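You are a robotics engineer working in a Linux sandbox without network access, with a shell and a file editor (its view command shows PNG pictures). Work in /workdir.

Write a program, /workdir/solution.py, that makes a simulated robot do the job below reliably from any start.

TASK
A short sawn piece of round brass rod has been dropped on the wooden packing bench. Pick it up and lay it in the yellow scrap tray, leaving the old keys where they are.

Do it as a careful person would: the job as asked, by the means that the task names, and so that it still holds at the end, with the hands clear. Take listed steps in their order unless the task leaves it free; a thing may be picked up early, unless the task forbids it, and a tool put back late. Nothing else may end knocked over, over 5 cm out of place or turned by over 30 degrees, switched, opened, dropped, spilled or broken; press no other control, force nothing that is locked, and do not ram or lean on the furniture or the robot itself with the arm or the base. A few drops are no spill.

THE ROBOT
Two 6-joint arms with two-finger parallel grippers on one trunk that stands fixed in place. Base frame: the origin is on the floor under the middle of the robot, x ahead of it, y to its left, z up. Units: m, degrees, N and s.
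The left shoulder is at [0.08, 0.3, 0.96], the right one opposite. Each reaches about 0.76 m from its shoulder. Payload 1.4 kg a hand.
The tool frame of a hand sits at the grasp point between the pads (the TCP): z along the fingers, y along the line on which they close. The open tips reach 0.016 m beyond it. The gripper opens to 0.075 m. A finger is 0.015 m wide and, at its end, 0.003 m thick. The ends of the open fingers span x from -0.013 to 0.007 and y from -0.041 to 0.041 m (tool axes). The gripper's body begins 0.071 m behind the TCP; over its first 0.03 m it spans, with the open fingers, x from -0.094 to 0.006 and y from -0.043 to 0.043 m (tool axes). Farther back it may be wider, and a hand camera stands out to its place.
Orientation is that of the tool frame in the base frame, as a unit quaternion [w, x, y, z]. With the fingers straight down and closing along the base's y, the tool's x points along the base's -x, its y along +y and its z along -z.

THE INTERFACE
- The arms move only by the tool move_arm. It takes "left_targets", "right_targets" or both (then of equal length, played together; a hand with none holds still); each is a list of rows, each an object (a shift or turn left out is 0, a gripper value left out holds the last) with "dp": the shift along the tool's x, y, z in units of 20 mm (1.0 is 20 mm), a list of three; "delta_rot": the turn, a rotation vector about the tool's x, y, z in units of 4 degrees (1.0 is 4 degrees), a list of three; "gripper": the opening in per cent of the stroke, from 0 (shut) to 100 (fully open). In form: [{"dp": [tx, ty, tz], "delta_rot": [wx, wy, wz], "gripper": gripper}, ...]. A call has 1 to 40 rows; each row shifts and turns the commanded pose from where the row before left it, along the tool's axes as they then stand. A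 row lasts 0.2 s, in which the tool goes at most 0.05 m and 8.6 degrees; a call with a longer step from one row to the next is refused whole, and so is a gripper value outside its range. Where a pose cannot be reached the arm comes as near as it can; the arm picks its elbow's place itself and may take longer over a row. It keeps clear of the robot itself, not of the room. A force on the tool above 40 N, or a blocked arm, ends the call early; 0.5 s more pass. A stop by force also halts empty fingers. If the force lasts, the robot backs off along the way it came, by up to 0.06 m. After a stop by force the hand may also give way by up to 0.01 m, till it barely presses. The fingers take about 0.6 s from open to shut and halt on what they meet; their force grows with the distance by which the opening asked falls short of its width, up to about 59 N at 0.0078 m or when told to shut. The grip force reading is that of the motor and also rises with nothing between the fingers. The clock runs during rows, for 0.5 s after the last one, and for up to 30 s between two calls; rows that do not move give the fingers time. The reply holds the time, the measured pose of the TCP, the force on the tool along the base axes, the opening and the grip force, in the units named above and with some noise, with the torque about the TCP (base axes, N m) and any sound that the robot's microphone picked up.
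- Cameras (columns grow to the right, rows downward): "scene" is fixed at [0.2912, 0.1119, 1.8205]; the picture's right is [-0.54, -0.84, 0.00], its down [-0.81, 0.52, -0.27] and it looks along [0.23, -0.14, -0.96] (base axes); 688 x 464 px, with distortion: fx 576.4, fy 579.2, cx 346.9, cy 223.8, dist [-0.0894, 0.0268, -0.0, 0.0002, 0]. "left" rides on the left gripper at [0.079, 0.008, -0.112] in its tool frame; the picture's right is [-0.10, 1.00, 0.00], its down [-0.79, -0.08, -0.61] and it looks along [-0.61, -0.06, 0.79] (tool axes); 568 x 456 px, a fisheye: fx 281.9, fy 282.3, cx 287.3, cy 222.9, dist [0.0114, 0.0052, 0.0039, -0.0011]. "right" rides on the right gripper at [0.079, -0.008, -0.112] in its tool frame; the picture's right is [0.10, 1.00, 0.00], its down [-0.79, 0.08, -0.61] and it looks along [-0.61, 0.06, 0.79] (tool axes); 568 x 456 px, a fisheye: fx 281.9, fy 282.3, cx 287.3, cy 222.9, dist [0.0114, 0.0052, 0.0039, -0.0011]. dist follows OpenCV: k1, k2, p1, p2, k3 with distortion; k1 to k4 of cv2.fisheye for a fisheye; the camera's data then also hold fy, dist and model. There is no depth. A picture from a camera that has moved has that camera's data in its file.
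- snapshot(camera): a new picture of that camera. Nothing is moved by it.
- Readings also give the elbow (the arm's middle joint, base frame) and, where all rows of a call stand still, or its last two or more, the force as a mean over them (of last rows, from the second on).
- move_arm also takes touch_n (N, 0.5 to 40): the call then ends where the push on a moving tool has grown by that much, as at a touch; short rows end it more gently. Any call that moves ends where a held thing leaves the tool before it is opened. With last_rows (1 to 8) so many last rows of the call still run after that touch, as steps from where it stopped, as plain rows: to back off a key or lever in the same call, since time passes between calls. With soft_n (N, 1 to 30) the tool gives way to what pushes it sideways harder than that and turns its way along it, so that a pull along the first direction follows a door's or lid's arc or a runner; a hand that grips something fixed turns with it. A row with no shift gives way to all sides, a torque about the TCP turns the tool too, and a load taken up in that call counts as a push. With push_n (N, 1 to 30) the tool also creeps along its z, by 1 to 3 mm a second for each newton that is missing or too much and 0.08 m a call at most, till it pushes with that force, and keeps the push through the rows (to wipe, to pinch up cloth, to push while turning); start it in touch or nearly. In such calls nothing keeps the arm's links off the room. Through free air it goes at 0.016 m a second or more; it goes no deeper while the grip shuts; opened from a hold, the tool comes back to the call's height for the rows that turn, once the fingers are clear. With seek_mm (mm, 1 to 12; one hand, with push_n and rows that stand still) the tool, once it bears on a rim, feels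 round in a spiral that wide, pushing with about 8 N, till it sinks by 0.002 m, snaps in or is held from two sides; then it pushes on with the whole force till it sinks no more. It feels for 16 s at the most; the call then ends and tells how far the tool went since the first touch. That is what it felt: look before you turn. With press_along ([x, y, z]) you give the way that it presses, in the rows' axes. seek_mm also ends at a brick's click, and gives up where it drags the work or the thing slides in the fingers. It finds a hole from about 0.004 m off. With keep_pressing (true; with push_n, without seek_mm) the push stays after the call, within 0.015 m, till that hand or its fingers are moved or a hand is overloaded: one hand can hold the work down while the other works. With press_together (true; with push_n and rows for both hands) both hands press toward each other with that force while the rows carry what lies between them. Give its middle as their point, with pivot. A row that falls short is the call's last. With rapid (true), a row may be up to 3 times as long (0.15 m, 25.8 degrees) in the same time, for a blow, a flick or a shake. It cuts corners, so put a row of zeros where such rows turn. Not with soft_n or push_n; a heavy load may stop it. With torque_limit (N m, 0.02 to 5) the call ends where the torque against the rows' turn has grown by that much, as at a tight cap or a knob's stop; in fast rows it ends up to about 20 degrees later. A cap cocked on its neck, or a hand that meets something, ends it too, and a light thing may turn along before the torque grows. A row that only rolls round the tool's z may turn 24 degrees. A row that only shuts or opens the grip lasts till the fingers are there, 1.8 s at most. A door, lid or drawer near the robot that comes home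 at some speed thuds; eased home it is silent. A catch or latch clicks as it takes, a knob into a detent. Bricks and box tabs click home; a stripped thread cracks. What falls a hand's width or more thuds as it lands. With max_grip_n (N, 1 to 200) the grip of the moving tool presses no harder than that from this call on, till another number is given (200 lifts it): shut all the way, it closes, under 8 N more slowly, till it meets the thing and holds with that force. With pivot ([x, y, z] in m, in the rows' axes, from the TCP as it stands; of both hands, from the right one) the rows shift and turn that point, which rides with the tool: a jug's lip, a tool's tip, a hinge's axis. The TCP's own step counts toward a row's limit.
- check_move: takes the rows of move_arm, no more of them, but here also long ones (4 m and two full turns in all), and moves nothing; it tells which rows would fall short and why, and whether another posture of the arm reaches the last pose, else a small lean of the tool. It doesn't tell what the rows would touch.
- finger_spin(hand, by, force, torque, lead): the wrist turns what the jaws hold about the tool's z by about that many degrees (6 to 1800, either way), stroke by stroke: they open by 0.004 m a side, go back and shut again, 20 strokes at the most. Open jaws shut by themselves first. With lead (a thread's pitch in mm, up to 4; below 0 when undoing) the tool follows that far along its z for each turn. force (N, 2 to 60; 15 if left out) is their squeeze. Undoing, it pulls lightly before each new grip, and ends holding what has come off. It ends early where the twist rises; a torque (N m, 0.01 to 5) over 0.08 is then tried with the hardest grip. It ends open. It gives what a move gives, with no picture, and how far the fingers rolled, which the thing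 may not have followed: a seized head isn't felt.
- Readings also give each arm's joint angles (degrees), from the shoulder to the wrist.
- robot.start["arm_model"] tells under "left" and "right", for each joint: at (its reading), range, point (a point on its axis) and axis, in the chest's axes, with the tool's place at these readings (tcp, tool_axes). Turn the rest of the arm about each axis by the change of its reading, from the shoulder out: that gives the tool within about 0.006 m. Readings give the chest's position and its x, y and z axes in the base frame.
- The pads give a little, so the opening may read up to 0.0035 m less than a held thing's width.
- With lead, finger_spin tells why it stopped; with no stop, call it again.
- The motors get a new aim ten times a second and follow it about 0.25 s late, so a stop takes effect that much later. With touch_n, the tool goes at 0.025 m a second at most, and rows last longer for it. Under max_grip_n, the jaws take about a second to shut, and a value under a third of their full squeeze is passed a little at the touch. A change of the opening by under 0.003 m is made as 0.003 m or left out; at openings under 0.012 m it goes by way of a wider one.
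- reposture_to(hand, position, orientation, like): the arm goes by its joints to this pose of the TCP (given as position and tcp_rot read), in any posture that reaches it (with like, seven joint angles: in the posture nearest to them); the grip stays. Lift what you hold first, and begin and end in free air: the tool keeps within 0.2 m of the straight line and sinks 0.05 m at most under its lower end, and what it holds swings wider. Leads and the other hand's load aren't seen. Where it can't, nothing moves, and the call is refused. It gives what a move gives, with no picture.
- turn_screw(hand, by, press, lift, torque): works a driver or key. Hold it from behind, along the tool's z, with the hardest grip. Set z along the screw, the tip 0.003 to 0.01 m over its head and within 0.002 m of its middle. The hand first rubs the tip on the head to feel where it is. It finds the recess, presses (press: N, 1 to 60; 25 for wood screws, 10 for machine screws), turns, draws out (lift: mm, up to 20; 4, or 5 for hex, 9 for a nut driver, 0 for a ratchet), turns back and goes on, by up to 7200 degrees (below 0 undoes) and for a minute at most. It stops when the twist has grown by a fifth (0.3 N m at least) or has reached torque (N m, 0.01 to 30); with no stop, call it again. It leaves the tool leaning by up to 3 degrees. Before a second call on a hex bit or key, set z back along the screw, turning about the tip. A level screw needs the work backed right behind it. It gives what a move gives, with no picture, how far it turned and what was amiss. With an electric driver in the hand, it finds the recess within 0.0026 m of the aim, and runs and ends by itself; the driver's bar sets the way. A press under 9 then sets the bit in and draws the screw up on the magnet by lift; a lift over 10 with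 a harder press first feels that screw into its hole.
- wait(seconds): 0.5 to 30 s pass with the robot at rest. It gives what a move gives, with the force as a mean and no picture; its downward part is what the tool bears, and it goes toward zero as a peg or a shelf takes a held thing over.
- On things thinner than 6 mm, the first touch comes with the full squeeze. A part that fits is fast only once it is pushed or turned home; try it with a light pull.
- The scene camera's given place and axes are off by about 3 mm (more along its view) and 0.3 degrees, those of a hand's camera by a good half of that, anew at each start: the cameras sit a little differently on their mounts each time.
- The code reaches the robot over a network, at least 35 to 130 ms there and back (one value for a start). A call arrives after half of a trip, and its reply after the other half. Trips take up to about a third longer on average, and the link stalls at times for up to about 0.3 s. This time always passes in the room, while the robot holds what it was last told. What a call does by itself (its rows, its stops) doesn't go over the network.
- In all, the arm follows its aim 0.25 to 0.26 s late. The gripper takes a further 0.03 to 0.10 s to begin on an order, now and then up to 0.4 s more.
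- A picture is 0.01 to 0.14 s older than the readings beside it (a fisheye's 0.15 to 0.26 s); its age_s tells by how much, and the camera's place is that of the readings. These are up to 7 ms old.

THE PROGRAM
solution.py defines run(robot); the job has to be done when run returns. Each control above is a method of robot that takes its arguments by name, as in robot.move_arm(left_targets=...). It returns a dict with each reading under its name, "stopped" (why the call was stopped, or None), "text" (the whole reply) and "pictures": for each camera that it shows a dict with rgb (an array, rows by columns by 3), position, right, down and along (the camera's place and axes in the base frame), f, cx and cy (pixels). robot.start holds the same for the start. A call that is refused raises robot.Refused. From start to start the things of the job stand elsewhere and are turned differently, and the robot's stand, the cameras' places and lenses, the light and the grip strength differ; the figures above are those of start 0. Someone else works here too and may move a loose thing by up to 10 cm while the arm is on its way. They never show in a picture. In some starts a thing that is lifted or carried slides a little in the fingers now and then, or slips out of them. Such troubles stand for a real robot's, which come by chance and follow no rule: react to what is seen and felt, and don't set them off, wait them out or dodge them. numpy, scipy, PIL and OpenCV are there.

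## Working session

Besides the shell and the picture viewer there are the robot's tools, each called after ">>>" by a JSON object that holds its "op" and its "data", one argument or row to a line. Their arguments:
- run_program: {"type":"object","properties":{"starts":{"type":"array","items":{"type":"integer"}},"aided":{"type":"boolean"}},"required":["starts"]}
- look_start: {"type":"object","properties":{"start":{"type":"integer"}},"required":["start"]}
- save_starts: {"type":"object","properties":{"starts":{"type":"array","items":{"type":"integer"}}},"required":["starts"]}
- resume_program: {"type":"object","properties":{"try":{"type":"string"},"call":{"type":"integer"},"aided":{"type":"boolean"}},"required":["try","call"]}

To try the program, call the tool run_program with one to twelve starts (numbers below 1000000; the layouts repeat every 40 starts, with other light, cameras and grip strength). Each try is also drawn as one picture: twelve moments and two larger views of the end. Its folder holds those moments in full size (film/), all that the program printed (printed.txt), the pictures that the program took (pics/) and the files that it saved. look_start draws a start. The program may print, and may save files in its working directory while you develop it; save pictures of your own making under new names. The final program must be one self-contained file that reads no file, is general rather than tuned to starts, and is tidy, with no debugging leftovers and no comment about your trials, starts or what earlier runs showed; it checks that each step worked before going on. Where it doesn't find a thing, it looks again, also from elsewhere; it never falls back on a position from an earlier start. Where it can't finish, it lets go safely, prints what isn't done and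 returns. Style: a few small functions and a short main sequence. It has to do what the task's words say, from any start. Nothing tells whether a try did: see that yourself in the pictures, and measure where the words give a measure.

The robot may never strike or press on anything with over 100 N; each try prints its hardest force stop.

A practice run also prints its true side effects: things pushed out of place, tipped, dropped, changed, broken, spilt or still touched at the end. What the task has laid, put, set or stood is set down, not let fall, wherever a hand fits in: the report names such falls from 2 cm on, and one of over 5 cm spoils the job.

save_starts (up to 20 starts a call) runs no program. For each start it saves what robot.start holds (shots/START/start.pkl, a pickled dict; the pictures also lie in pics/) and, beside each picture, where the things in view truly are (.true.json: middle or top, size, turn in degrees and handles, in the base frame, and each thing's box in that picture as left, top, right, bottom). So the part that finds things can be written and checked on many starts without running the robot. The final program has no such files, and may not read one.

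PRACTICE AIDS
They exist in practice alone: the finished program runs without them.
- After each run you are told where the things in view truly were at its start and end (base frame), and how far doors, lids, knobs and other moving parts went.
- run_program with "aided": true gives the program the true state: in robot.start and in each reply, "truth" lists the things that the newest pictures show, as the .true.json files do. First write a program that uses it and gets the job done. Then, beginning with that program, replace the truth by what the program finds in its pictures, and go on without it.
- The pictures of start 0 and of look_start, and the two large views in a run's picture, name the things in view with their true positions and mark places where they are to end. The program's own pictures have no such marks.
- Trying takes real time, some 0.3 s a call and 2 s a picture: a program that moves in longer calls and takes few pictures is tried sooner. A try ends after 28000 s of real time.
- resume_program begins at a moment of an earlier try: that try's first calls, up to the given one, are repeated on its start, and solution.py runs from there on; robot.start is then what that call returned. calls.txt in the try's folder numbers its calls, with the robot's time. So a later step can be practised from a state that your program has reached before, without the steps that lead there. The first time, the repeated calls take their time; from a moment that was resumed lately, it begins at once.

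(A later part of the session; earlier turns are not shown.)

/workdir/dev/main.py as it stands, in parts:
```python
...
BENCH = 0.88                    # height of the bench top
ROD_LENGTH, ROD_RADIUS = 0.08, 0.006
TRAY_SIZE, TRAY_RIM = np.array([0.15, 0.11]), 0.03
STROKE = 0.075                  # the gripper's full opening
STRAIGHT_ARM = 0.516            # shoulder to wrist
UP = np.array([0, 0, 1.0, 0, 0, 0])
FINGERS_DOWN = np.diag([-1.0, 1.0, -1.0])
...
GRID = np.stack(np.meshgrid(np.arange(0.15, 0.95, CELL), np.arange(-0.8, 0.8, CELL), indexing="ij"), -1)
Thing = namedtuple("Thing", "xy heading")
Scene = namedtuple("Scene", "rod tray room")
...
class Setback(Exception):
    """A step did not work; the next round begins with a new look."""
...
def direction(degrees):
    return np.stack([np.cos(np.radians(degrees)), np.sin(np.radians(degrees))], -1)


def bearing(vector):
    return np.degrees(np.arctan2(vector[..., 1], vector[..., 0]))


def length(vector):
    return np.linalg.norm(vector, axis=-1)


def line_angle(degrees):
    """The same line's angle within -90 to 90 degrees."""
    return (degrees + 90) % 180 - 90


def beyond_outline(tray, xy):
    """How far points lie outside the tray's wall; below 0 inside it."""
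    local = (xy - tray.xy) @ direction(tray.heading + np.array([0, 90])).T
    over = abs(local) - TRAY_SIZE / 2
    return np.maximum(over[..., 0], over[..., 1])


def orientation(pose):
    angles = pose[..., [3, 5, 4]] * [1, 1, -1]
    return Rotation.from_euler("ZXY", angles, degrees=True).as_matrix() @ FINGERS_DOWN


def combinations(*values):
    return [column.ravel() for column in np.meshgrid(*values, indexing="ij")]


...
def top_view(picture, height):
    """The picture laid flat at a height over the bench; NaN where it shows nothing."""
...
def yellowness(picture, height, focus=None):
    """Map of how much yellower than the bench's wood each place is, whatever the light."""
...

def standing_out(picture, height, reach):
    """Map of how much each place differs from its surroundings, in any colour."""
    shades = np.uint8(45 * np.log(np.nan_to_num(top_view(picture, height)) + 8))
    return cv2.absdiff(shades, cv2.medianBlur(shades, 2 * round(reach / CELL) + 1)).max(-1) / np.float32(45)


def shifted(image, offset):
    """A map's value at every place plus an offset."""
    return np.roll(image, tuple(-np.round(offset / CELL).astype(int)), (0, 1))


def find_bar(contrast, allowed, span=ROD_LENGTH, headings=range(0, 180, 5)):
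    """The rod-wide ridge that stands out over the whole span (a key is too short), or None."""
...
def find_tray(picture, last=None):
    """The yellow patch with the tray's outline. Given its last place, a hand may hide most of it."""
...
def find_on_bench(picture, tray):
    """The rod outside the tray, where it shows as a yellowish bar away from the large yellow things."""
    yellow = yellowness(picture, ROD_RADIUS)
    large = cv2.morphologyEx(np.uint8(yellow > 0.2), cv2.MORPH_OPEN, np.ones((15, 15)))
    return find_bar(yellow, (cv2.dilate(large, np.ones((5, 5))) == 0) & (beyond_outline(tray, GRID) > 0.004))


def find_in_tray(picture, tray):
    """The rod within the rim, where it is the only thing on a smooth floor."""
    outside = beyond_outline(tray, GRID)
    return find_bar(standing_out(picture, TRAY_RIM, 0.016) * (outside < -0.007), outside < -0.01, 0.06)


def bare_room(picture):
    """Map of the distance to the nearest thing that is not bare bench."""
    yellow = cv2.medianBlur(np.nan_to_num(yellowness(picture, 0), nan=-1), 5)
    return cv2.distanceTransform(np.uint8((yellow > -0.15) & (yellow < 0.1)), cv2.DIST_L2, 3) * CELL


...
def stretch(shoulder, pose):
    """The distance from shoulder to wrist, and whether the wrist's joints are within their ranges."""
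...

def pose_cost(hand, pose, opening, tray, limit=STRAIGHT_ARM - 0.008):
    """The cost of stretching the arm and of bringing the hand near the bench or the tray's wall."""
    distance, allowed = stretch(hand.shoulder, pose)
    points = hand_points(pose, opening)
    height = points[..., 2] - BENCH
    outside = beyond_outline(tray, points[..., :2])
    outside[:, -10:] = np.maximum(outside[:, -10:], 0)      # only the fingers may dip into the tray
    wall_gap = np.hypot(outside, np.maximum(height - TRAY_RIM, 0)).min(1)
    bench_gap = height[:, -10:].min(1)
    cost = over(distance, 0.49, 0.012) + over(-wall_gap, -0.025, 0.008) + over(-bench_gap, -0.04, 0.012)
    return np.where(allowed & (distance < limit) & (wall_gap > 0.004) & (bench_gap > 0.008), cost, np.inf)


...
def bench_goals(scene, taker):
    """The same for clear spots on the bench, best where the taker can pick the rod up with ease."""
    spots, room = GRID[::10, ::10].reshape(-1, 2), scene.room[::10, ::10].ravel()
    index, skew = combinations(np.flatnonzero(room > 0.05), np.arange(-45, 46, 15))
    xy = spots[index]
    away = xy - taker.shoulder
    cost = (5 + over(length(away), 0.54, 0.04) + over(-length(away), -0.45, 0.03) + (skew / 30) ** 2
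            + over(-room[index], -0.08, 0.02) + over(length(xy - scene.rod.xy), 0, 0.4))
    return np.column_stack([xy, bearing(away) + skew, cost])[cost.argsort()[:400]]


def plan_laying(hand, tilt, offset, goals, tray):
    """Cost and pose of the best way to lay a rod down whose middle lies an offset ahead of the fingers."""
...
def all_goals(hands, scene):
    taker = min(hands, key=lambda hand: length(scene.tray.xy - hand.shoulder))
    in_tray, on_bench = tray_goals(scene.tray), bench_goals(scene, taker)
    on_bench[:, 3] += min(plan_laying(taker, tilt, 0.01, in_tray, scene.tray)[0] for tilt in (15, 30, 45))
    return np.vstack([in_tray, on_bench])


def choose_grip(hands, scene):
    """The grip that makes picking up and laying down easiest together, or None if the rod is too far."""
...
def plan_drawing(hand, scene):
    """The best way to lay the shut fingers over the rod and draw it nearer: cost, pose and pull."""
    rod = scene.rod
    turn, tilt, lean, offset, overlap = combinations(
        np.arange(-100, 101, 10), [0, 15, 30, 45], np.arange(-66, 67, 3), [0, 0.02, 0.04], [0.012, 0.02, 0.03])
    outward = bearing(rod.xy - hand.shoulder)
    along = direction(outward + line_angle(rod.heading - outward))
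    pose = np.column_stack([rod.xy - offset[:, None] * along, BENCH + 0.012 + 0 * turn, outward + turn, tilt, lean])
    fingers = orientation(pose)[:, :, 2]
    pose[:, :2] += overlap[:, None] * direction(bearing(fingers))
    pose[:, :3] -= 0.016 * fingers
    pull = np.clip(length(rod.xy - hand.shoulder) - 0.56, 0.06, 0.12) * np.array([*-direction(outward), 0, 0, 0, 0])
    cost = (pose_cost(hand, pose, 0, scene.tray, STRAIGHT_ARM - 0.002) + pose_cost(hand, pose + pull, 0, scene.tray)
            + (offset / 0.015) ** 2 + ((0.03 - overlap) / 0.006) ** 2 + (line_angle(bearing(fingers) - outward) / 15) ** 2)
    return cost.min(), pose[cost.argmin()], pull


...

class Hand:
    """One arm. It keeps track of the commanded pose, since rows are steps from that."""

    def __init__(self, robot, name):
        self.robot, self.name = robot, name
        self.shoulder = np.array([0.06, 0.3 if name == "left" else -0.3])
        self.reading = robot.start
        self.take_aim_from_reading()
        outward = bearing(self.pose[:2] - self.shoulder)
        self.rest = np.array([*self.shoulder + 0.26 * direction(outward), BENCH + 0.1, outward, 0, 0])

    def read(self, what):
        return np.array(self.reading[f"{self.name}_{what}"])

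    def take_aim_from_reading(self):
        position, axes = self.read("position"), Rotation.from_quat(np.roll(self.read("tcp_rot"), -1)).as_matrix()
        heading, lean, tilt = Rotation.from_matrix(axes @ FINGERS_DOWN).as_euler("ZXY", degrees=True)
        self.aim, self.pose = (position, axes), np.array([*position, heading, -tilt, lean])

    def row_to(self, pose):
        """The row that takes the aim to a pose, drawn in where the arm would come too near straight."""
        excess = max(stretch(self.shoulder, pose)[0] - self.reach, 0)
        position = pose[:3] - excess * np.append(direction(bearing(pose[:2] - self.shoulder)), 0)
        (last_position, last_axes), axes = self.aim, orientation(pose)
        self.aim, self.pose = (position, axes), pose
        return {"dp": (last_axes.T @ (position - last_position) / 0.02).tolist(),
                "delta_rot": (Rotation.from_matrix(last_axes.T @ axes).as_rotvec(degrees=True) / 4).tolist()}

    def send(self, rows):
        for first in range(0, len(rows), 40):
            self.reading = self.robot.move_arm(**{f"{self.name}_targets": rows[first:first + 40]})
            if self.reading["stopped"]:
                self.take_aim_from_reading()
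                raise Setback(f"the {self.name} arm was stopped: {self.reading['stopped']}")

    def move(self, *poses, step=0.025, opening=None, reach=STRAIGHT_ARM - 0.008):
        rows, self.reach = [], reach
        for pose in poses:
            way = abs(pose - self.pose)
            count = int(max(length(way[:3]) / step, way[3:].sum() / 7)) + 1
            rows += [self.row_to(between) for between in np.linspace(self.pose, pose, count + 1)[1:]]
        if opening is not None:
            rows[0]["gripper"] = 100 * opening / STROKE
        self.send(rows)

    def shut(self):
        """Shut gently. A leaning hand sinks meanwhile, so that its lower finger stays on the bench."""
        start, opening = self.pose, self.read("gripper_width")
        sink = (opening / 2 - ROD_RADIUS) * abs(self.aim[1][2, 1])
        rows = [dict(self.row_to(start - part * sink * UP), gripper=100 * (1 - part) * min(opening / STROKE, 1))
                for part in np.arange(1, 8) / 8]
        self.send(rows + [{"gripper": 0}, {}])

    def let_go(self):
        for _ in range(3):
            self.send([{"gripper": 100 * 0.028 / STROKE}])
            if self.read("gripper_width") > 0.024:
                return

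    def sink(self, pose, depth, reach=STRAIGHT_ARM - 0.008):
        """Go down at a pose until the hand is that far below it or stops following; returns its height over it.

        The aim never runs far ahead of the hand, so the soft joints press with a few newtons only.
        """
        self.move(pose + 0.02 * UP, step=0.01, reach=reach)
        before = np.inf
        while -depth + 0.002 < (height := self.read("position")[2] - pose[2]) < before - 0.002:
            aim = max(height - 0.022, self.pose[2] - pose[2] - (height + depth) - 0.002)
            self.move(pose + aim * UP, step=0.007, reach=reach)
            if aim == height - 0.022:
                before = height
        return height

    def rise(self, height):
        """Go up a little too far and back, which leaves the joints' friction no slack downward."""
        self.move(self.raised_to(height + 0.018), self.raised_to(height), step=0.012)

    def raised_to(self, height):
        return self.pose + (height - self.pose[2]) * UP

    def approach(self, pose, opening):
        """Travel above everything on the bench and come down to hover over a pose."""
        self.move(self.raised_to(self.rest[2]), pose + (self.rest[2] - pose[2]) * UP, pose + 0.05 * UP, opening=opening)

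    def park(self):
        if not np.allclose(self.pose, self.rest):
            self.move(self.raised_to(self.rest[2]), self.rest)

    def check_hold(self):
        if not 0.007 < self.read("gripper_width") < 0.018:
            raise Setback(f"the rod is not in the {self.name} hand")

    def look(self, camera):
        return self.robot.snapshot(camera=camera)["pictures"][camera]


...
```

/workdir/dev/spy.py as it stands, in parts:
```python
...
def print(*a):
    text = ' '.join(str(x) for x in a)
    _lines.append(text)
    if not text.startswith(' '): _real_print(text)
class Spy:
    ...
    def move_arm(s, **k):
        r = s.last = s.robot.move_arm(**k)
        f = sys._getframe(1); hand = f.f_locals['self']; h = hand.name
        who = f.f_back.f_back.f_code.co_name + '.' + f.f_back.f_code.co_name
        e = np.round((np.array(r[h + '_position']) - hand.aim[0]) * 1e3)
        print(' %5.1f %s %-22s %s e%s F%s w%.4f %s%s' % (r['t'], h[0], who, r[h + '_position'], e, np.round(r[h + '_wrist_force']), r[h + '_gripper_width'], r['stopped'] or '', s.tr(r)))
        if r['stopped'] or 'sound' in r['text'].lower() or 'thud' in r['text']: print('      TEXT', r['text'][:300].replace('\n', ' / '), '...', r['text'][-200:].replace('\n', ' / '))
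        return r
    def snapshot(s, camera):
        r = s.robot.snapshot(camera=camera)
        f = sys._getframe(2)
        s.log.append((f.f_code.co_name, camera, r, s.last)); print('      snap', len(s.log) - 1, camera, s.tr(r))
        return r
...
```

```bash
cd /workdir && python3 - <<'EOF'
import json,numpy as np,collections
c=collections.Counter()
for i in range(40):
    t=json.load(open(f'shots/{i}/pics/000_scene.true.json'))['things']
    for x in t: c[x['name']]+=1
    r=[x for x in t if x['name']=='plug follower'][0]; y=[x for x in t if x['name']=='brass scrap tray' and 'centre' in x][0]
    ks=[x for x in t if 'key' in x['name'] and 'centre' in x]
    print(i,r['centre'][:2],r['yaw'],'tray',y['centre'][:2],y['yaw'],'keys',[k['centre'][:2] for k in ks])
print(c)
t=json.load(open(f'shots/0/pics/000_scene.true.json'))['things']
for x in t: print(x)
EOF
python3 dev/t6.py
```

```text
0 [0.733, 0.085] -45.0 tray [0.583, -0.079] 109.0 keys [[0.77, -0.249], [0.82, -0.229]]
1 [0.516, 0.151] 31.0 tray [0.627, -0.089] 96.0 keys [[0.77, -0.249], [0.82, -0.229], [0.832, 0.331]]
2 [0.59, 0.301] -145.0 tray [0.519, -0.092] -109.0 keys [[0.77, -0.199], [0.795, 0.381], [0.82, -0.179]]
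3 [0.592, 0.004] -57.0 tray [0.664, -0.133] -23.0 keys [[0.82, -0.299], [0.82, 0.213]]
4 [0.507, 0.232] -54.0 tray [0.562, 0.062] 165.0 keys [[0.707, 0.381], [0.757, 0.401], [0.77, -0.199], [0.82, -0.179]]
5 [0.81, 0.083] 157.0 tray [0.692, -0.193] 87.0 keys [[0.82, -0.299]]
6 [0.529, 0.04] -46.0 tray [0.545, -0.192] 83.0 keys [[0.77, -0.299], [0.77, 0.222], [0.82, -0.279], [0.82, 0.242]]
7 [0.701, 0.157] 156.0 tray [0.62, -0.082] -42.0 keys [[0.77, -0.249], [0.82, -0.229], [0.83, 0.331]]
8 [0.625, 0.103] -170.0 tray [0.591, -0.023] -97.0 keys [[0.77, -0.299], [0.82, -0.279], [0.818, 0.281]]
9 [0.67, 0.088] 70.0 tray [0.543, -0.031] -134.0 keys [[0.77, 0.29], [0.77, -0.249], [0.82, 0.31], [0.82, -0.229]]
10 [0.586, 0.167] -170.0 tray [0.554, -0.116] -144.0 keys [[0.77, -0.299], [0.77, 0.366], [0.82, -0.279], [0.82, 0.386]]
11 [0.518, 0.107] 148.0 tray [0.574, -0.144] 152.0 keys [[0.707, 0.331], [0.757, 0.351], [0.77, -0.249], [0.82, -0.229]]
12 [0.635, 0.178] -20.0 tray [0.521, 0.054] -104.0 keys [[0.717, 0.331], [0.767, 0.351], [0.77, -0.249], [0.82, -0.229]]
13 [0.743, 0.163] -169.0 tray [0.646, -0.083] -16.0 keys [[0.82, -0.199]]
14 [0.614, 0.21] -151.0 tray [0.648, -0.063] 87.0 keys [[0.77, -0.199], [0.82, -0.179]]
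15 [0.645, 0.218] 121.0 tray [0.653, -0.055] -62.0 keys [[0.77, -0.249], [0.805, 0.331], [0.82, -0.229]]
16 [0.49, 0.07] -9.0 tray [0.569, -0.168] 116.0 keys [[0.77, -0.299], [0.77, 0.334], [0.82, -0.279], [0.82, 0.354]]
17 [0.693, 0.179] 101.0 tray [0.578, -0.006] -38.0 keys [[0.738, 0.331], [0.77, -0.249], [0.788, 0.351], [0.82, -0.229]]
18 [0.654, 0.113] -159.0 tray [0.651, -0.093] 116.0 keys [[0.77, -0.249], [0.82, -0.229]]
19 [0.518, 0.089] 92.0 tray [0.644, -0.008] -145.0 keys [[0.711, 0.331], [0.761, 0.351], [0.77, -0.249], [0.82, -0.229]]
20 [0.486, 0.156] -128.0 tray [0.521, 0.011] -119.0 keys [[0.77, 0.338], [0.77, -0.199], [0.82, 0.358], [0.82, -0.179]]
21 [0.469, 0.593] -97.0 tray [0.431, 0.337] -75.0 keys [[0.357, 0.825], [0.379, 0.875]]
22 [0.494, 0.076] -69.0 tray [0.567, -0.063] 78.0 keys [[0.77, -0.249], [0.77, 0.252], [0.82, 0.272], [0.82, -0.229]]
23 [0.645, 0.305] -81.0 tray [0.569, 0.014] -120.0 keys [[0.77, -0.199], [0.822, 0.381], [0.82, -0.179]]
24 [0.586, 0.24] -63.0 tray [0.636, -0.063] 23.0 keys [[0.77, -0.249], [0.77, 0.38], [0.82, -0.229], [0.82, 0.4]]
25 [0.633, 0.135] -21.0 tray [0.568, -0.082] 48.0 keys [[0.82, -0.249], [0.82, 0.417]]
26 [0.508, 0.261] -153.0 tray [0.585, -0.075] 62.0 keys [[0.77, -0.249], [0.82, -0.229]]
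27 [0.669, -0.015] -136.0 tray [0.546, -0.133] 92.0 keys [[0.77, -0.299], [0.82, -0.279]]
28 [0.68, 0.213] 148.0 tray [0.655, 0.041] -53.0 keys [[0.74, 0.381], [0.77, -0.199], [0.79, 0.401], [0.82, -0.179]]
29 [0.69, 0.045] 32.0 tray [0.589, -0.117] -162.0 keys [[0.777, 0.281], [0.82, -0.299], [0.827, 0.301]]
30 [0.688, 0.126] 19.0 tray [0.546, -0.12] -154.0 keys [[0.77, -0.299], [0.82, -0.279]]
31 [0.646, 0.083] 75.0 tray [0.621, -0.147] 74.0 keys [[0.82, -0.249]]
32 [0.51, 0.185] 129.0 tray [0.572, 0.011] 21.0 keys [[0.77, 0.277], [0.77, -0.249], [0.82, 0.297], [0.82, -0.229]]
33 [0.68, 0.186] 4.0 tray [0.568, -0.058] 40.0 keys [[0.77, -0.299], [0.77, 0.319], [0.82, -0.279], [0.82, 0.339]]
34 [0.571, 0.271] 128.0 tray [0.587, 0.035] 145.0 keys [[0.77, -0.199], [0.82, -0.179], [0.836, 0.381]]
35 [0.543, 0.111] -15.0 tray [0.63, -0.096] 133.0 keys [[0.75, 0.381], [0.8, 0.401], [0.82, -0.199]]
36 [0.6, 0.134] -133.0 tray [0.675, -0.068] -99.0 keys [[0.705, 0.331], [0.755, 0.351], [0.77, -0.249], [0.82, -0.229]]
37 [0.631, 0.102] -126.0 tray [0.711, -0.111] -164.0 keys [[0.77, -0.299], [0.77, 0.24], [0.82, -0.279], [0.82, 0.26]]
38 [0.634, 0.027] 33.0 tray [0.645, -0.137] -149.0 keys [[0.77, -0.249], [0.77, 0.251], [0.82, 0.271], [0.82, -0.229]]
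39 [0.665, 0.056] 50.0 tray [0.571, -0.096] 55.0 keys [[0.702, 0.281], [0.752, 0.301], [0.77, -0.299], [0.82, -0.279]]
Counter({'old key': 124, 'brass scrap tray': 80, 'plug follower': 40, 'polishing cloth': 40, 'shop rag': 39})
{'name': 'plug follower', 'centre': [0.733, 0.085, 0.886], 'size': [0.08, 0.013, 0.013], 'yaw': -45.0, 'tilt': 0, 'foot_top_z': [0.88, 0.893], 'box': [216, 135, 236, 179]}
{'name': 'brass scrap tray', 'top': [0.583, -0.079, 0.883], 'size': [0.142, 0.102], 'yaw': 109.0}
{'name': 'brass scrap tray', 'centre': [0.583, -0.079, 0.895], 'size': [0.15, 0.11, 0.03], 'yaw': 109.0, 'tilt': 0, 'foot_top_z': [0.88, 0.91], 'box': [299, 124, 402, 229]}
{'name': 'shop rag', 'centre': [0.652, -0.451, 0.881], 'corners': [[0.533, -0.593, 0.881], [0.794, -0.563, 0.881], [0.762, -0.306, 0.883], [0.5, -0.335, 0.881]], 'top_z': 0.883, 'own_corners': [[0.5, -0.335, 0.881], [0.533, -0.593, 0.881], [0.794, -0.563, 0.881], [0.762, -0.306, 0.883]], 'lies_open': 1.0, 'box': [401, -24, 596, 142]}
{'name': 'polishing cloth', 'centre': [0.6, 0.551, 0.881], 'corners': [[0.451, 0.476, 0.881], [0.752, 0.473, 0.881], [0.749, 0.624, 0.881], [0.448, 0.627, 0.881]], 'top_z': 0.886, 'own_corners': [[0.448, 0.627, 0.881], [0.449, 0.623, 0.883], [0.749, 0.623, 0.883], [0.749, 0.624, 0.881]], 'lies_open': 0.52, 'box': [-17, 264, 100, 469]}
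{'name': 'old key', 'centre': [0.77, -0.249, 0.881], 'size': [0.056, 0.024, 0.002], 'yaw': -76.0, 'tilt': 0, 'foot_top_z': [0.88, 0.882], 'box': [360, 44, 385, 66]}
{'name': 'old key', 'centre': [0.82, -0.229, 0.881], 'size': [0.056, 0.024, 0.002], 'yaw': -65.0, 'tilt': 0, 'foot_top_z': [0.88, 0.882], 'box': [338, 28, 360, 52]}
0 rod  -3  -1  0 tray  -3   1 -1 0.08  | DRAW L 3.5 a0 b51 d0.500 tip [12.  4.] | L 0.7 a40 b0 g7 s10 w70 d0.493 > T 1.9 b15 turn0 gap24 2.0 1.9
1 rod   1   3 -1 tray   1   1  0 0.07  | R 2.3 a40 b8 g0 s10 w70 d0.503 > T 4.7 b-15 turn-20 gap28 1.9 1.3
2 rod   2   0  0 tray   3  -2  1 0.05  | L 0.5 a20 b-8 g0 s0 w70 d0.490 > T 1.6 b30 turn-20 gap29 2.2 1.1
3 rod   6  -1  2 tray   8  -5  2 0.05  | R 6.6 a40 b8 g44 s0 w70 d0.503 > T 1.4 b15 turn0 gap24 2.0 1.4
4 rod   9  -6 -1 tray   6   2  0 0.08  | L 0.0 a30 b0 g0 s0 w70 d0.419 > T 0.0 b0 turn10 gap29 2.4 1.1
5 rod  -3   9 -2 tray   0   7  0 0.06  | DRAW L 20.3 a0 b60 d0.512 tip [-20.   3.] | L 9.7 a45 b20 g-5 s20 w70 d0.505 > [ 0.56 -0.08] 15.4 b0 | R 0.0 a35 b0 g0 s0 w70 d0.462 > T 6.9 b-30 turn-10 gap26 1.9 3.0
6 rod   5  -4  1 tray   5  -4  1 0.05  | R 2.1 a40 b4 g30 s0 w70 d0.495 > T 0.1 b0 turn0 gap25 1.9 1.4
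7 rod  -5   1 -1 tray  -2   0  0 0.06  | L 3.4 a45 b0 g2 s20 w70 d0.486 > T 5.0 b0 turn0 gap24 2.0 0.7
8 rod   1   5  0 tray   3   3  1 0.04  | L 3.3 a35 b0 g-38 s0 w70 d0.496 > T 2.4 b30 turn0 gap24 2.1 0.8
9 rod   4  -0  0 tray   7  -3  2 0.05  | DRAW L 0.0 a0 b-48 d0.482 tip [30.  0.] | L 5.0 a35 b-12 g-29 s0 w70 d0.502 > T 2.4 b-30 turn0 gap24 2.1 2.2
10 rod   8   7  0 tray  10   2  0 0.05  | L 0.0 a30 b0 g1 s0 w70 d0.479 > [0.52 0.02] 6.3 b-15 | R 0.0 a30 b0 g0 s0 w70 d0.482 > T 0.0 b0 turn-10 gap29 1.9 2.7
11 rod   9   2 -3 tray   6   0 -2 0.06  | L 0.0 a20 b0 g-2 s0 w70 d0.476 > [0.5  0.02] 5.4 b-15 | R 0.0 a30 b0 g0 s0 w70 d0.470 > T 0.0 b0 turn10 gap29 2.1 3.0
12 rod   5   5  0 tray   7   4 -1 0.07  | L 0.0 a35 b0 g-1 s0 w70 d0.491 > T 0.2 b15 turn-10 gap25 2.3 0.8
13 rod   2  -4 -1 tray   2  -7  1 0.04  | DRAW L 3.0 a0 b-51 d0.495 tip [11. -2.] | L 0.2 a40 b0 g-6 s0 w70 d0.493 > [0.54 0.02] 10.2 b0 | R 0.1 a40 b0 g0 s0 w70 d0.457 > T 0.8 b15 turn0 gap24 1.9 3.5
14 rod  -0   2 -4 tray   2   3  0 0.10  | L 0.0 a35 b0 g1 s0 w70 d0.481 > T 8.6 b45 turn0 gap23 2.1 1.0
15 rod   2   2 -1 tray   3   3 -1 0.06  | L 1.4 a35 b8 g7 s10 w70 d0.496 > T 9.0 b45 turn0 gap23 2.0 0.9
16 rod   2   2 -1 tray   1   2  1 0.06  | R 0.2 a35 b4 g5 s0 w70 d0.491 > T 0.2 b15 turn-10 gap25 2.0 1.7
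17 rod   0   6 -1 tray   2   6 -1 0.05  | L 6.6 a45 b4 g44 s0 w70 d0.502 > T 1.7 b0 turn0 gap24 2.4 0.7
18 rod   2  -0 -1 tray   1  -3  1 0.05  | L 2.8 a35 b-16 g-2 s10 w70 d0.496 > T 9.4 b45 turn-20 gap21 2.3 0.9
19 rod   4  -5 -2 tray   4  -8  1 0.06  | R 0.9 a40 b-4 g-10 s10 w70 d0.493 > T 2.7 b-15 turn10 gap24 2.5 1.8
20 rod   1   1  3 tray   1   1 -1 0.08  | L 0.3 a20 b0 g11 s0 w70 d0.466 > T 0.3 b15 turn10 gap31 2.0 1.3
21 rod  -3   7  2 tray  -1   3  0 0.05  | L 0.0 a20 b0 g1 s0 w70 d0.491 > T 0.0 b0 turn20 gap33 2.0 1.1
22 rod   4   1 -1 tray   1   1  0 0.10  | R 1.6 a35 b-8 g-19 s0 w70 d0.493 > T 0.1 b0 turn-9 gap27 2.0 1.6
23 rod  -4 -11  1 tray  -3  -8  0 0.06  | L 2.8 a35 b12 g19 s0 w70 d0.497 > T 2.5 b30 turn0 gap24 2.0 1.0
24 rod  -7   4  3 tray  -4   5  1 0.10  | L 0.0 a35 b0 g-1 s0 w70 d0.474 > T 8.0 b-30 turn-10 gap26 2.1 1.3
25 rod   3  -2  1 tray   2  -4  0 0.07  | L 0.4 a35 b0 g-1 s10 w70 d0.487 > T 7.0 b30 turn30 gap23 2.4 0.8
26 rod  10   3 -2 tray   9   1 -2 0.06  | L 0.0 a10 b0 g0 s0 w70 d0.475 > [0.51 0.02] 6.8 b-15 | R 0.0 a35 b0 g0 s0 w70 d0.449 > T 0.1 b0 turn-10 gap27 1.9 2.6
27 rod   1   3  1 tray   2   1  1 0.07  | DRAW L 1.7 a0 b-51 d0.499 tip [30.  5.] | R 2.4 a40 b0 g-18 s0 w70 d0.500 > T 0.2 b0 turn-10 gap26 2.1 2.3
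28 rod  -6   7 -3 tray  -7   7 -1 0.07  | L 0.6 a40 b0 g7 s10 w70 d0.493 > T 1.1 b15 turn0 gap24 2.1 0.8
29 rod   7   2  3 tray   7   1  0 0.09  | DRAW L 1.8 a0 b-51 d0.500 tip [30.  5.] | R 5.0 a45 b0 g0 s20 w70 d0.505 > T 3.2 b0 turn0 gap24 2.3 2.3
30 rod   6   7  1 tray   4   4 -2 0.05  | L 4.6 a40 b-20 g0 s10 w70 d0.500 > T 5.2 b-30 turn0 gap22 2.0 0.8
31 rod   1  -5  0 tray   1  -5  1 0.05  | L 7.3 a45 b4 g44 s0 w70 d0.506 > [ 0.56 -0.  ] 9.6 b0 | R 0.0 a35 b0 g0 s0 w70 d0.483 > T 0.3 b-15 turn0 gap25 2.3 2.0
32 rod   0  -5  1 tray  -2  -3  0 0.10  | L 0.0 a35 b0 g0 s0 w70 d0.394 > T 0.3 b-15 turn0 gap25 2.1 1.1
33 rod   2   4  1 tray   0   0 -1 0.05  | L 0.8 a40 b-4 g-5 s10 w70 d0.494 > T 5.2 b-30 turn0 gap22 2.1 0.7
34 rod   1   2 -3 tray   3   3  2 0.05  | L 0.0 a35 b0 g2 s0 w70 d0.457 > T 0.0 b0 turn0 gap27 2.2 1.1
35 rod   3   1  0 tray   4  -2 -1 0.05  | R 4.5 a40 b12 g20 s10 w70 d0.503 > T 2.6 b15 turn10 gap25 2.0 1.4
36 rod   2   1  3 tray   5  -2  0 0.08  | L 1.4 a30 b-12 g-6 s0 w70 d0.493 > T 8.9 b45 turn0 gap22 2.3 1.1
37 rod   0   5  1 tray   1   3 -1 0.05  | L 2.9 a40 b-8 g-28 s0 w70 d0.496 > [ 0.52 -0.  ] 15.3 b0 | R 1.8 a35 b0 g0 s20 w70 d0.435 > T 7.6 b30 turn-40 gap21 2.0 2.4
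38 rod   2   7  2 tray   5   5 -1 0.05  | R 3.8 a45 b0 g-4 s10 w70 d0.506 > T 1.8 b0 turn0 gap24 2.1 0.8
39 rod  -4  -1  0 tray  -3  -2 -1 0.05  | L 8.4 a45 b-8 g-42 s0 w70 d0.505 > [0.5  0.03] 7.7 b0 | R 0.0 a30 b0 g0 s0 w70 d0.476 > T 0.0 b0 turn-10 gap29 2.0 2.2
```

```bash
cd /workdir && cp dev/main.py dev/main_v10.py && python3 - <<'EOF'
s=open('dev/main.py').read()
def rep(a,b):
    global s
    assert s.count(a)==1,(s.count(a),a)
    s=s.replace(a,b)
def between(a,b,new):
    global s
    i=s.index(a); j=s.index(b,i) if b else len(s)
    s=s[:i]+new+s[j:]

rep('''STRAIGHT_ARM = 0.516            # shoulder to wrist
''','''REACH, FULL_REACH = 0.508, 0.514    # shoulder to wrist; the straight arm is 0.516 long
CARRY = 0.06                    # height at which the rod travels
PRESS = 0.022                   # how far the aim runs ahead of a sinking hand
''')
between('def standing_out','def shifted','''def fine_detail(picture, height):
    """Map of how much each place differs from its close surroundings, in any colour."""
    shades = np.log(top_view(picture, height) + 8)
    return 2 * abs(shades - cv2.GaussianBlur(shades, (0, 0), 1.5)).max(-1)


''')
between('    outside = beyond_outline(tray, GRID)\n    return find_bar(standing','def bare_room','''    inside = beyond_outline(tray, GRID) < -0.013
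    return find_bar(fine_detail(picture, TRAY_RIM) * inside, inside, 0.06)


''')
s=s.replace('STRAIGHT_ARM - 0.008','REACH').replace('STRAIGHT_ARM - 0.002','FULL_REACH')

between('class Hand:',None,'''class Hand:
    """One arm. It keeps track of the commanded pose, since rows are steps from that."""

    def __init__(self, robot, name):
        self.robot, self.name, self.reading = robot, name, robot.start
        self.shoulder = np.array([0.06, 0.3 if name == "left" else -0.3])
        self.take_aim_from_reading()
        self.outward = bearing(self.pose[:2] - self.shoulder)
        self.last_grip = None

    def read(self, what):
        return np.array(self.reading[f"{self.name}_{what}"])

    def look(self, camera):
        return self.robot.snapshot(camera=camera)["pictures"][camera]

    def take_aim_from_reading(self):
        position, axes = self.read("position"), Rotation.from_quat(np.roll(self.read("tcp_rot"), -1)).as_matrix()
        heading, lean, tilt = Rotation.from_matrix(axes @ FINGERS_DOWN).as_euler("ZXY", degrees=True)
        self.aim, self.pose = (position, axes), np.array([*position, heading, -tilt, lean])

    def row_to(self, pose, reach=REACH):
        """The row that takes the aim to a pose, drawn in where the arm would come too near straight."""
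        excess = max(stretch(self.shoulder, pose)[0] - reach, 0)
        position = pose[:3] - excess * np.append(direction(bearing(pose[:2] - self.shoulder)), 0)
        (last_position, last_axes), axes = self.aim, orientation(pose)
        self.aim, self.pose = (position, axes), pose
        return {"dp": (last_axes.T @ (position - last_position) / 0.02).tolist(),
                "delta_rot": (Rotation.from_matrix(last_axes.T @ axes).as_rotvec(degrees=True) / 4).tolist()}

    def send(self, rows):
        for first in range(0, len(rows), 40):
            self.reading = self.robot.move_arm(**{f"{self.name}_targets": rows[first:first + 40]})
            if self.reading["stopped"]:
                self.take_aim_from_reading()
                raise Setback(f"the {self.name} arm was stopped ({self.reading['stopped']})")

    def move(self, *poses, step=0.025, opening=None, reach=REACH):
        rows = []
        for pose in poses:
            way = abs(pose - self.pose)
            count = int(max(length(way[:3]) / step, way[3:].sum() / 7)) + 1
            rows += [self.row_to(between, reach) for between in np.linspace(self.pose, pose, count + 1)[1:]]
        if opening is not None:
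            rows[0]["gripper"] = 100 * min(opening / STROKE, 1)
        self.send(rows)

    def travel(self, pose, *poses, opening=None):
        """Go up, across above everything on the bench, and on to the given poses."""
        self.move(at_height(self.pose, BENCH + 0.1), at_height(pose, BENCH + 0.1), pose, *poses, opening=opening)

    def park(self):
        rest = np.array([*self.shoulder + 0.26 * direction(self.outward), BENCH + 0.1, self.outward, 0, 0])
        if not np.allclose(self.pose, rest):
            self.travel(rest)

    def look_out(self, swing):
        heading = self.outward + swing
        self.travel(np.array([*self.shoulder + 0.36 * direction(heading), BENCH + 0.2, heading, 10, 0]))

    def sink(self, pose, reach=REACH):
        """Go down at a pose until the hand stops following; returns how far over the pose that is.

        The aim never runs far ahead of the hand, so the soft joints press with a few newtons only.
        """
        self.move(pose + 0.02 * UP, step=0.01, reach=reach)
        before = np.inf
        while -0.025 < (height := self.read("position")[2] - pose[2]) < before - 0.002:
            self.move(pose + (height - PRESS) * UP, step=0.007, reach=reach)
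            before = height
        return height

    def lift(self):
        """Go up a little too far and back, which leaves the joints' friction no slack downward."""
        pose = at_height(self.pose, self.read("position")[2] + CARRY)
        self.move(pose + 0.015 * UP, pose, step=0.012)

    def shut(self):
        """Shut gently. A leaning hand sinks meanwhile, so that its lower finger stays on the bench."""
        start, opening = self.pose, min(self.read("gripper_width"), STROKE)
        self.last_grip = at_height(start, self.read("position")[2])
        sink = (opening / 2 - ROD_RADIUS) * abs(self.aim[1][2, 1])
        rows = [dict(self.row_to(start - part * sink * UP), gripper=100 * (1 - part) * opening / STROKE)
                for part in np.arange(1, 8) / 8]
        self.send(rows + [{"gripper": 0}, {}])

    def let_go(self):
        """Stop pressing down, then open."""
        self.move(at_height(self.pose, self.read("position")[2] - 0.006), step=0.008)
        self.move(self.pose, self.pose, opening=self.read("gripper_width") + 0.017)
        if self.holds_something():
            raise Setback(f"the {self.name} hand did not open")

    def holds_something(self):
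        return self.read("gripper_width") > 0.002 and self.read("gripper_force") > 12

    def check_hold(self):
        if not 0.007 < self.read("gripper_width") < 0.018:
            raise Setback(f"the rod is not in the {self.name} hand")


# ---------------------------------------------------------------- steps

def has_moved(before, after):
    return length(after.xy - before.xy) > 0.012 or abs(line_angle(after.heading - before.heading)) > 12


def sideways_error(hand, rod):
    """How far to the side of its place the hand's camera sees the rod; None if it is not there.

    Only the bearing is used: the camera's tilt is too uncertain to judge distance by.
    """
    picture = hand.look(hand.name)
    eye = np.array(picture["position"][:2])
    distance, ahead = length(rod.xy - eye), bearing(rod.xy - eye)
    aside = (GRID - eye) @ direction(ahead + 90) * distance / length(GRID - eye)
    in_line = (abs(aside) < 0.035) & (abs((GRID - eye) @ direction(ahead) / distance - 1.25) < 0.7)
    seen = find_bar(yellowness(picture, ROD_RADIUS, rod.xy), in_line, 0.055, rod.heading + np.arange(-20, 21, 5))
    if seen:
        return level(distance * np.sin(np.radians(bearing(seen.xy - eye) - ahead)), ahead + 90)


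def line_up(hand, pose, opening, scene, confirmed):
    """Hover over a pose, make sure that nothing has moved meanwhile, and return the corrected pose."""
    hand.travel(pose + 0.05 * UP, opening=opening)
    error = sideways_error(hand, scene.rod)
    print("   sideways", error, find_bar.score, pose)
    picture = hand.look("scene")
    if has_moved(scene.tray, find_tray(picture, scene.tray) or scene.tray):
        raise Setback("the tray has moved")
    if not confirmed and (error is None or has_moved(scene.rod, find_on_bench(picture, scene.tray) or scene.rod)):
        raise Setback("the rod is no longer where it was")
    return pose if error is None else pose + error


def draw_nearer(hands, scene, confirmed):
    (cost, pose, pull), hand = min(((plan_drawing(hand, scene), hand) for hand in hands), key=lambda plan: plan[0][0])
    print("   draw", hand.name, cost, pose, pull, stretch(hand.shoulder, pose))
    if cost == np.inf:
        raise Setback("the rod is out of reach")
    hand.sink(line_up(hand, pose, 0, scene, confirmed), FULL_REACH)
    hand.move(hand.pose + pull, step=0.008, reach=FULL_REACH)


def pick_up(grip, scene, confirmed):
    """Grip and lift the rod; returns how much higher than planned the bench was felt."""
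    hand = grip.hand
    open_pose = grip.pose + grip.opening / 2 * abs(np.sin(np.radians(grip.pose[5]))) * UP
    pose = line_up(hand, open_pose, grip.opening, scene, confirmed)
    hand.move(pose + 0.045 * UP)
    hand.sink(pose)
    hand.shut()
    hand.check_hold()
    felt = hand.read("position")[2] - grip.pose[2]
    hand.lift()
    hand.check_hold()
    return felt


def carry(hands, grip, scene, felt):
    """Bring the rod over its goal, following the tray if that has moved; returns the pose to lay it down in."""
    hand = grip.hand
    for _ in range(3):
        cost, pose = plan_laying(hand, grip.pose[4], grip.offset, all_goals(hands, scene), scene.tray)
        print("   lay", cost, pose, "felt", felt, "rod", pose[:2] + grip.offset * direction(pose[3]), scene.tray)
        if cost == np.inf:
            break
        hand.move(pose + (felt + CARRY) * UP, step=0.02)
        hand.check_hold()
        tray = find_tray(hand.look("scene"), scene.tray) or scene.tray
        print("   tray", tray, find_tray.score)
        if not has_moved(scene.tray, tray):
            return pose + felt * UP
        scene = scene._replace(tray=tray)
    raise Setback("there is no place within reach to lay the rod")


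def lay_down(hand, pose):
    """Let go only once the rod rests. Where it comes to rest high, as on the rim, try a little beside."""
    for shift in (0, -0.02, 0.02, 0):
        place = pose + level(shift, pose[3])
        if shift or hand.pose[2] < pose[2] + CARRY / 2:
            hand.move(at_height(hand.pose, pose[2] + CARRY), place + CARRY * UP, step=0.012)
        height = hand.sink(place)
        print("   height", height)
        if height < 0.02:
            break
    hand.let_go()
    hand.lift()


def clear_hands(hands):
    """Put back whatever a hand still holds, and draw both hands out of the view."""
    for hand in hands:
        if hand.holds_something():
            lay_down(hand, hand.last_grip)
        hand.park()


def views(hands):
    """Pictures of the bench: from above, then, as long as more are needed, with the hands in other places."""
    yield hands[0].look("scene")
    for swing in (-20, 20):
        for hand in hands:
            hand.look_out(swing)
        pictures = [hands[0].look(camera) for camera in ("scene", "left", "right")]
        clear_hands(hands)
        yield from pictures


def survey(hands):
    """Find the tray and the rod. The first view of the tray is the best, so the rod is placed relative to it."""
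    clear_hands(hands)
    tray = room = None
    for picture in views(hands):
        seen = find_tray(picture, tray)
        if seen and not tray:
            tray, room = seen, bare_room(picture)
        rod = seen and (find_in_tray(picture, seen) or find_on_bench(picture, seen))
        print("   survey", rod, find_bar.score, seen)
        if rod:
            return Scene(Thing(rod.xy + tray.xy - seen.xy, rod.heading), tray, room)
    raise Setback(f"the {'rod' if tray else 'tray'} is not to be seen")


def lies_in_tray(scene):
    ends = scene.rod.xy + np.outer([-0.5, 0.5], ROD_LENGTH * direction(scene.rod.heading))
    return beyond_outline(scene.tray, ends).max() < 0.004


def bring_on(hands, scene, confirmed):
    """Take the rod one stage toward the tray."""
    grip = choose_grip(hands, scene)
    if grip is None:
        draw_nearer(hands, scene, confirmed)
    else:
        print("   grip", grip.hand.name, round(grip.cost, 1), *grip[2:])
        felt = pick_up(grip, scene, confirmed)
        lay_down(grip.hand, carry(hands, grip, scene, felt))


def run(robot):
    hands = [Hand(robot, "left"), Hand(robot, "right")]
    last_rod = None
    for rounds_left in range(12, -1, -1):
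        try:
            scene = survey(hands)
            if lies_in_tray(scene):
                print("Done: the rod lies in the yellow tray.")
                return
            confirmed, last_rod = last_rod and not has_moved(last_rod, scene.rod), scene.rod
            if rounds_left:
                bring_on(hands, scene, confirmed)
        except Setback as setback:
            print(f"Setback: {setback}.")
    print("Not done: the rod has not been seen lying in the yellow tray.")
''')
rep('''def combinations(''','''def level(distance, heading):
    """A level shift of a pose."""
    return np.array([*distance * direction(heading), 0, 0, 0, 0])


def at_height(pose, z):
    return pose + (z - pose[2]) * UP


def combinations(''')
rep('''    pull = np.clip(length(rod.xy - hand.shoulder) - 0.56, 0.06, 0.12) * np.array([*-direction(outward), 0, 0, 0, 0])''',
'''    pull = level(-np.clip(length(rod.xy - hand.shoulder) - 0.56, 0.06, 0.12), outward)''')
rep('''np.flatnonzero(room > 0.05)''','''np.flatnonzero((room > 0.05) & (beyond_outline(scene.tray, spots) > 0.05))''')
rep('''    def travel(self, pose, *poses, opening=None):
        """Go up, across above everything on the bench, and on to the given poses."""
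        self.move(at_height(self.pose, BENCH + 0.1), at_height(pose, BENCH + 0.1), pose, *poses, opening=opening)''',
'''    def travel(self, pose, opening=None):
        """Go to a pose by way of a height above everything on the bench."""
        self.move(at_height(self.pose, BENCH + 0.1), at_height(pose, BENCH + 0.1), pose, opening=opening)''')
rep('''        if shift or hand.pose[2] < pose[2] + CARRY / 2:
            hand.move(at_height(hand.pose, pose[2] + CARRY), place + CARRY * UP, step=0.012)
''','''        hand.move(at_height(hand.pose, pose[2] + CARRY), place + CARRY * UP, step=0.012)
''')
open('dev/main.py','w').write(s)
t=open('dev/spy.py').read()
t=t.replace("w%.4f %s%s' %","w%.4f g%.0f %s%s' %").replace("r[h + '_gripper_width'], r['stopped']","r[h + '_gripper_width'], r[h + '_gripper_force'], r['stopped']")
open('dev/spy.py','w').write(t)
EOF
cat dev/main.py dev/spy.py > solution.py && python3 -c "import solution"
```

```text
(no output)
```

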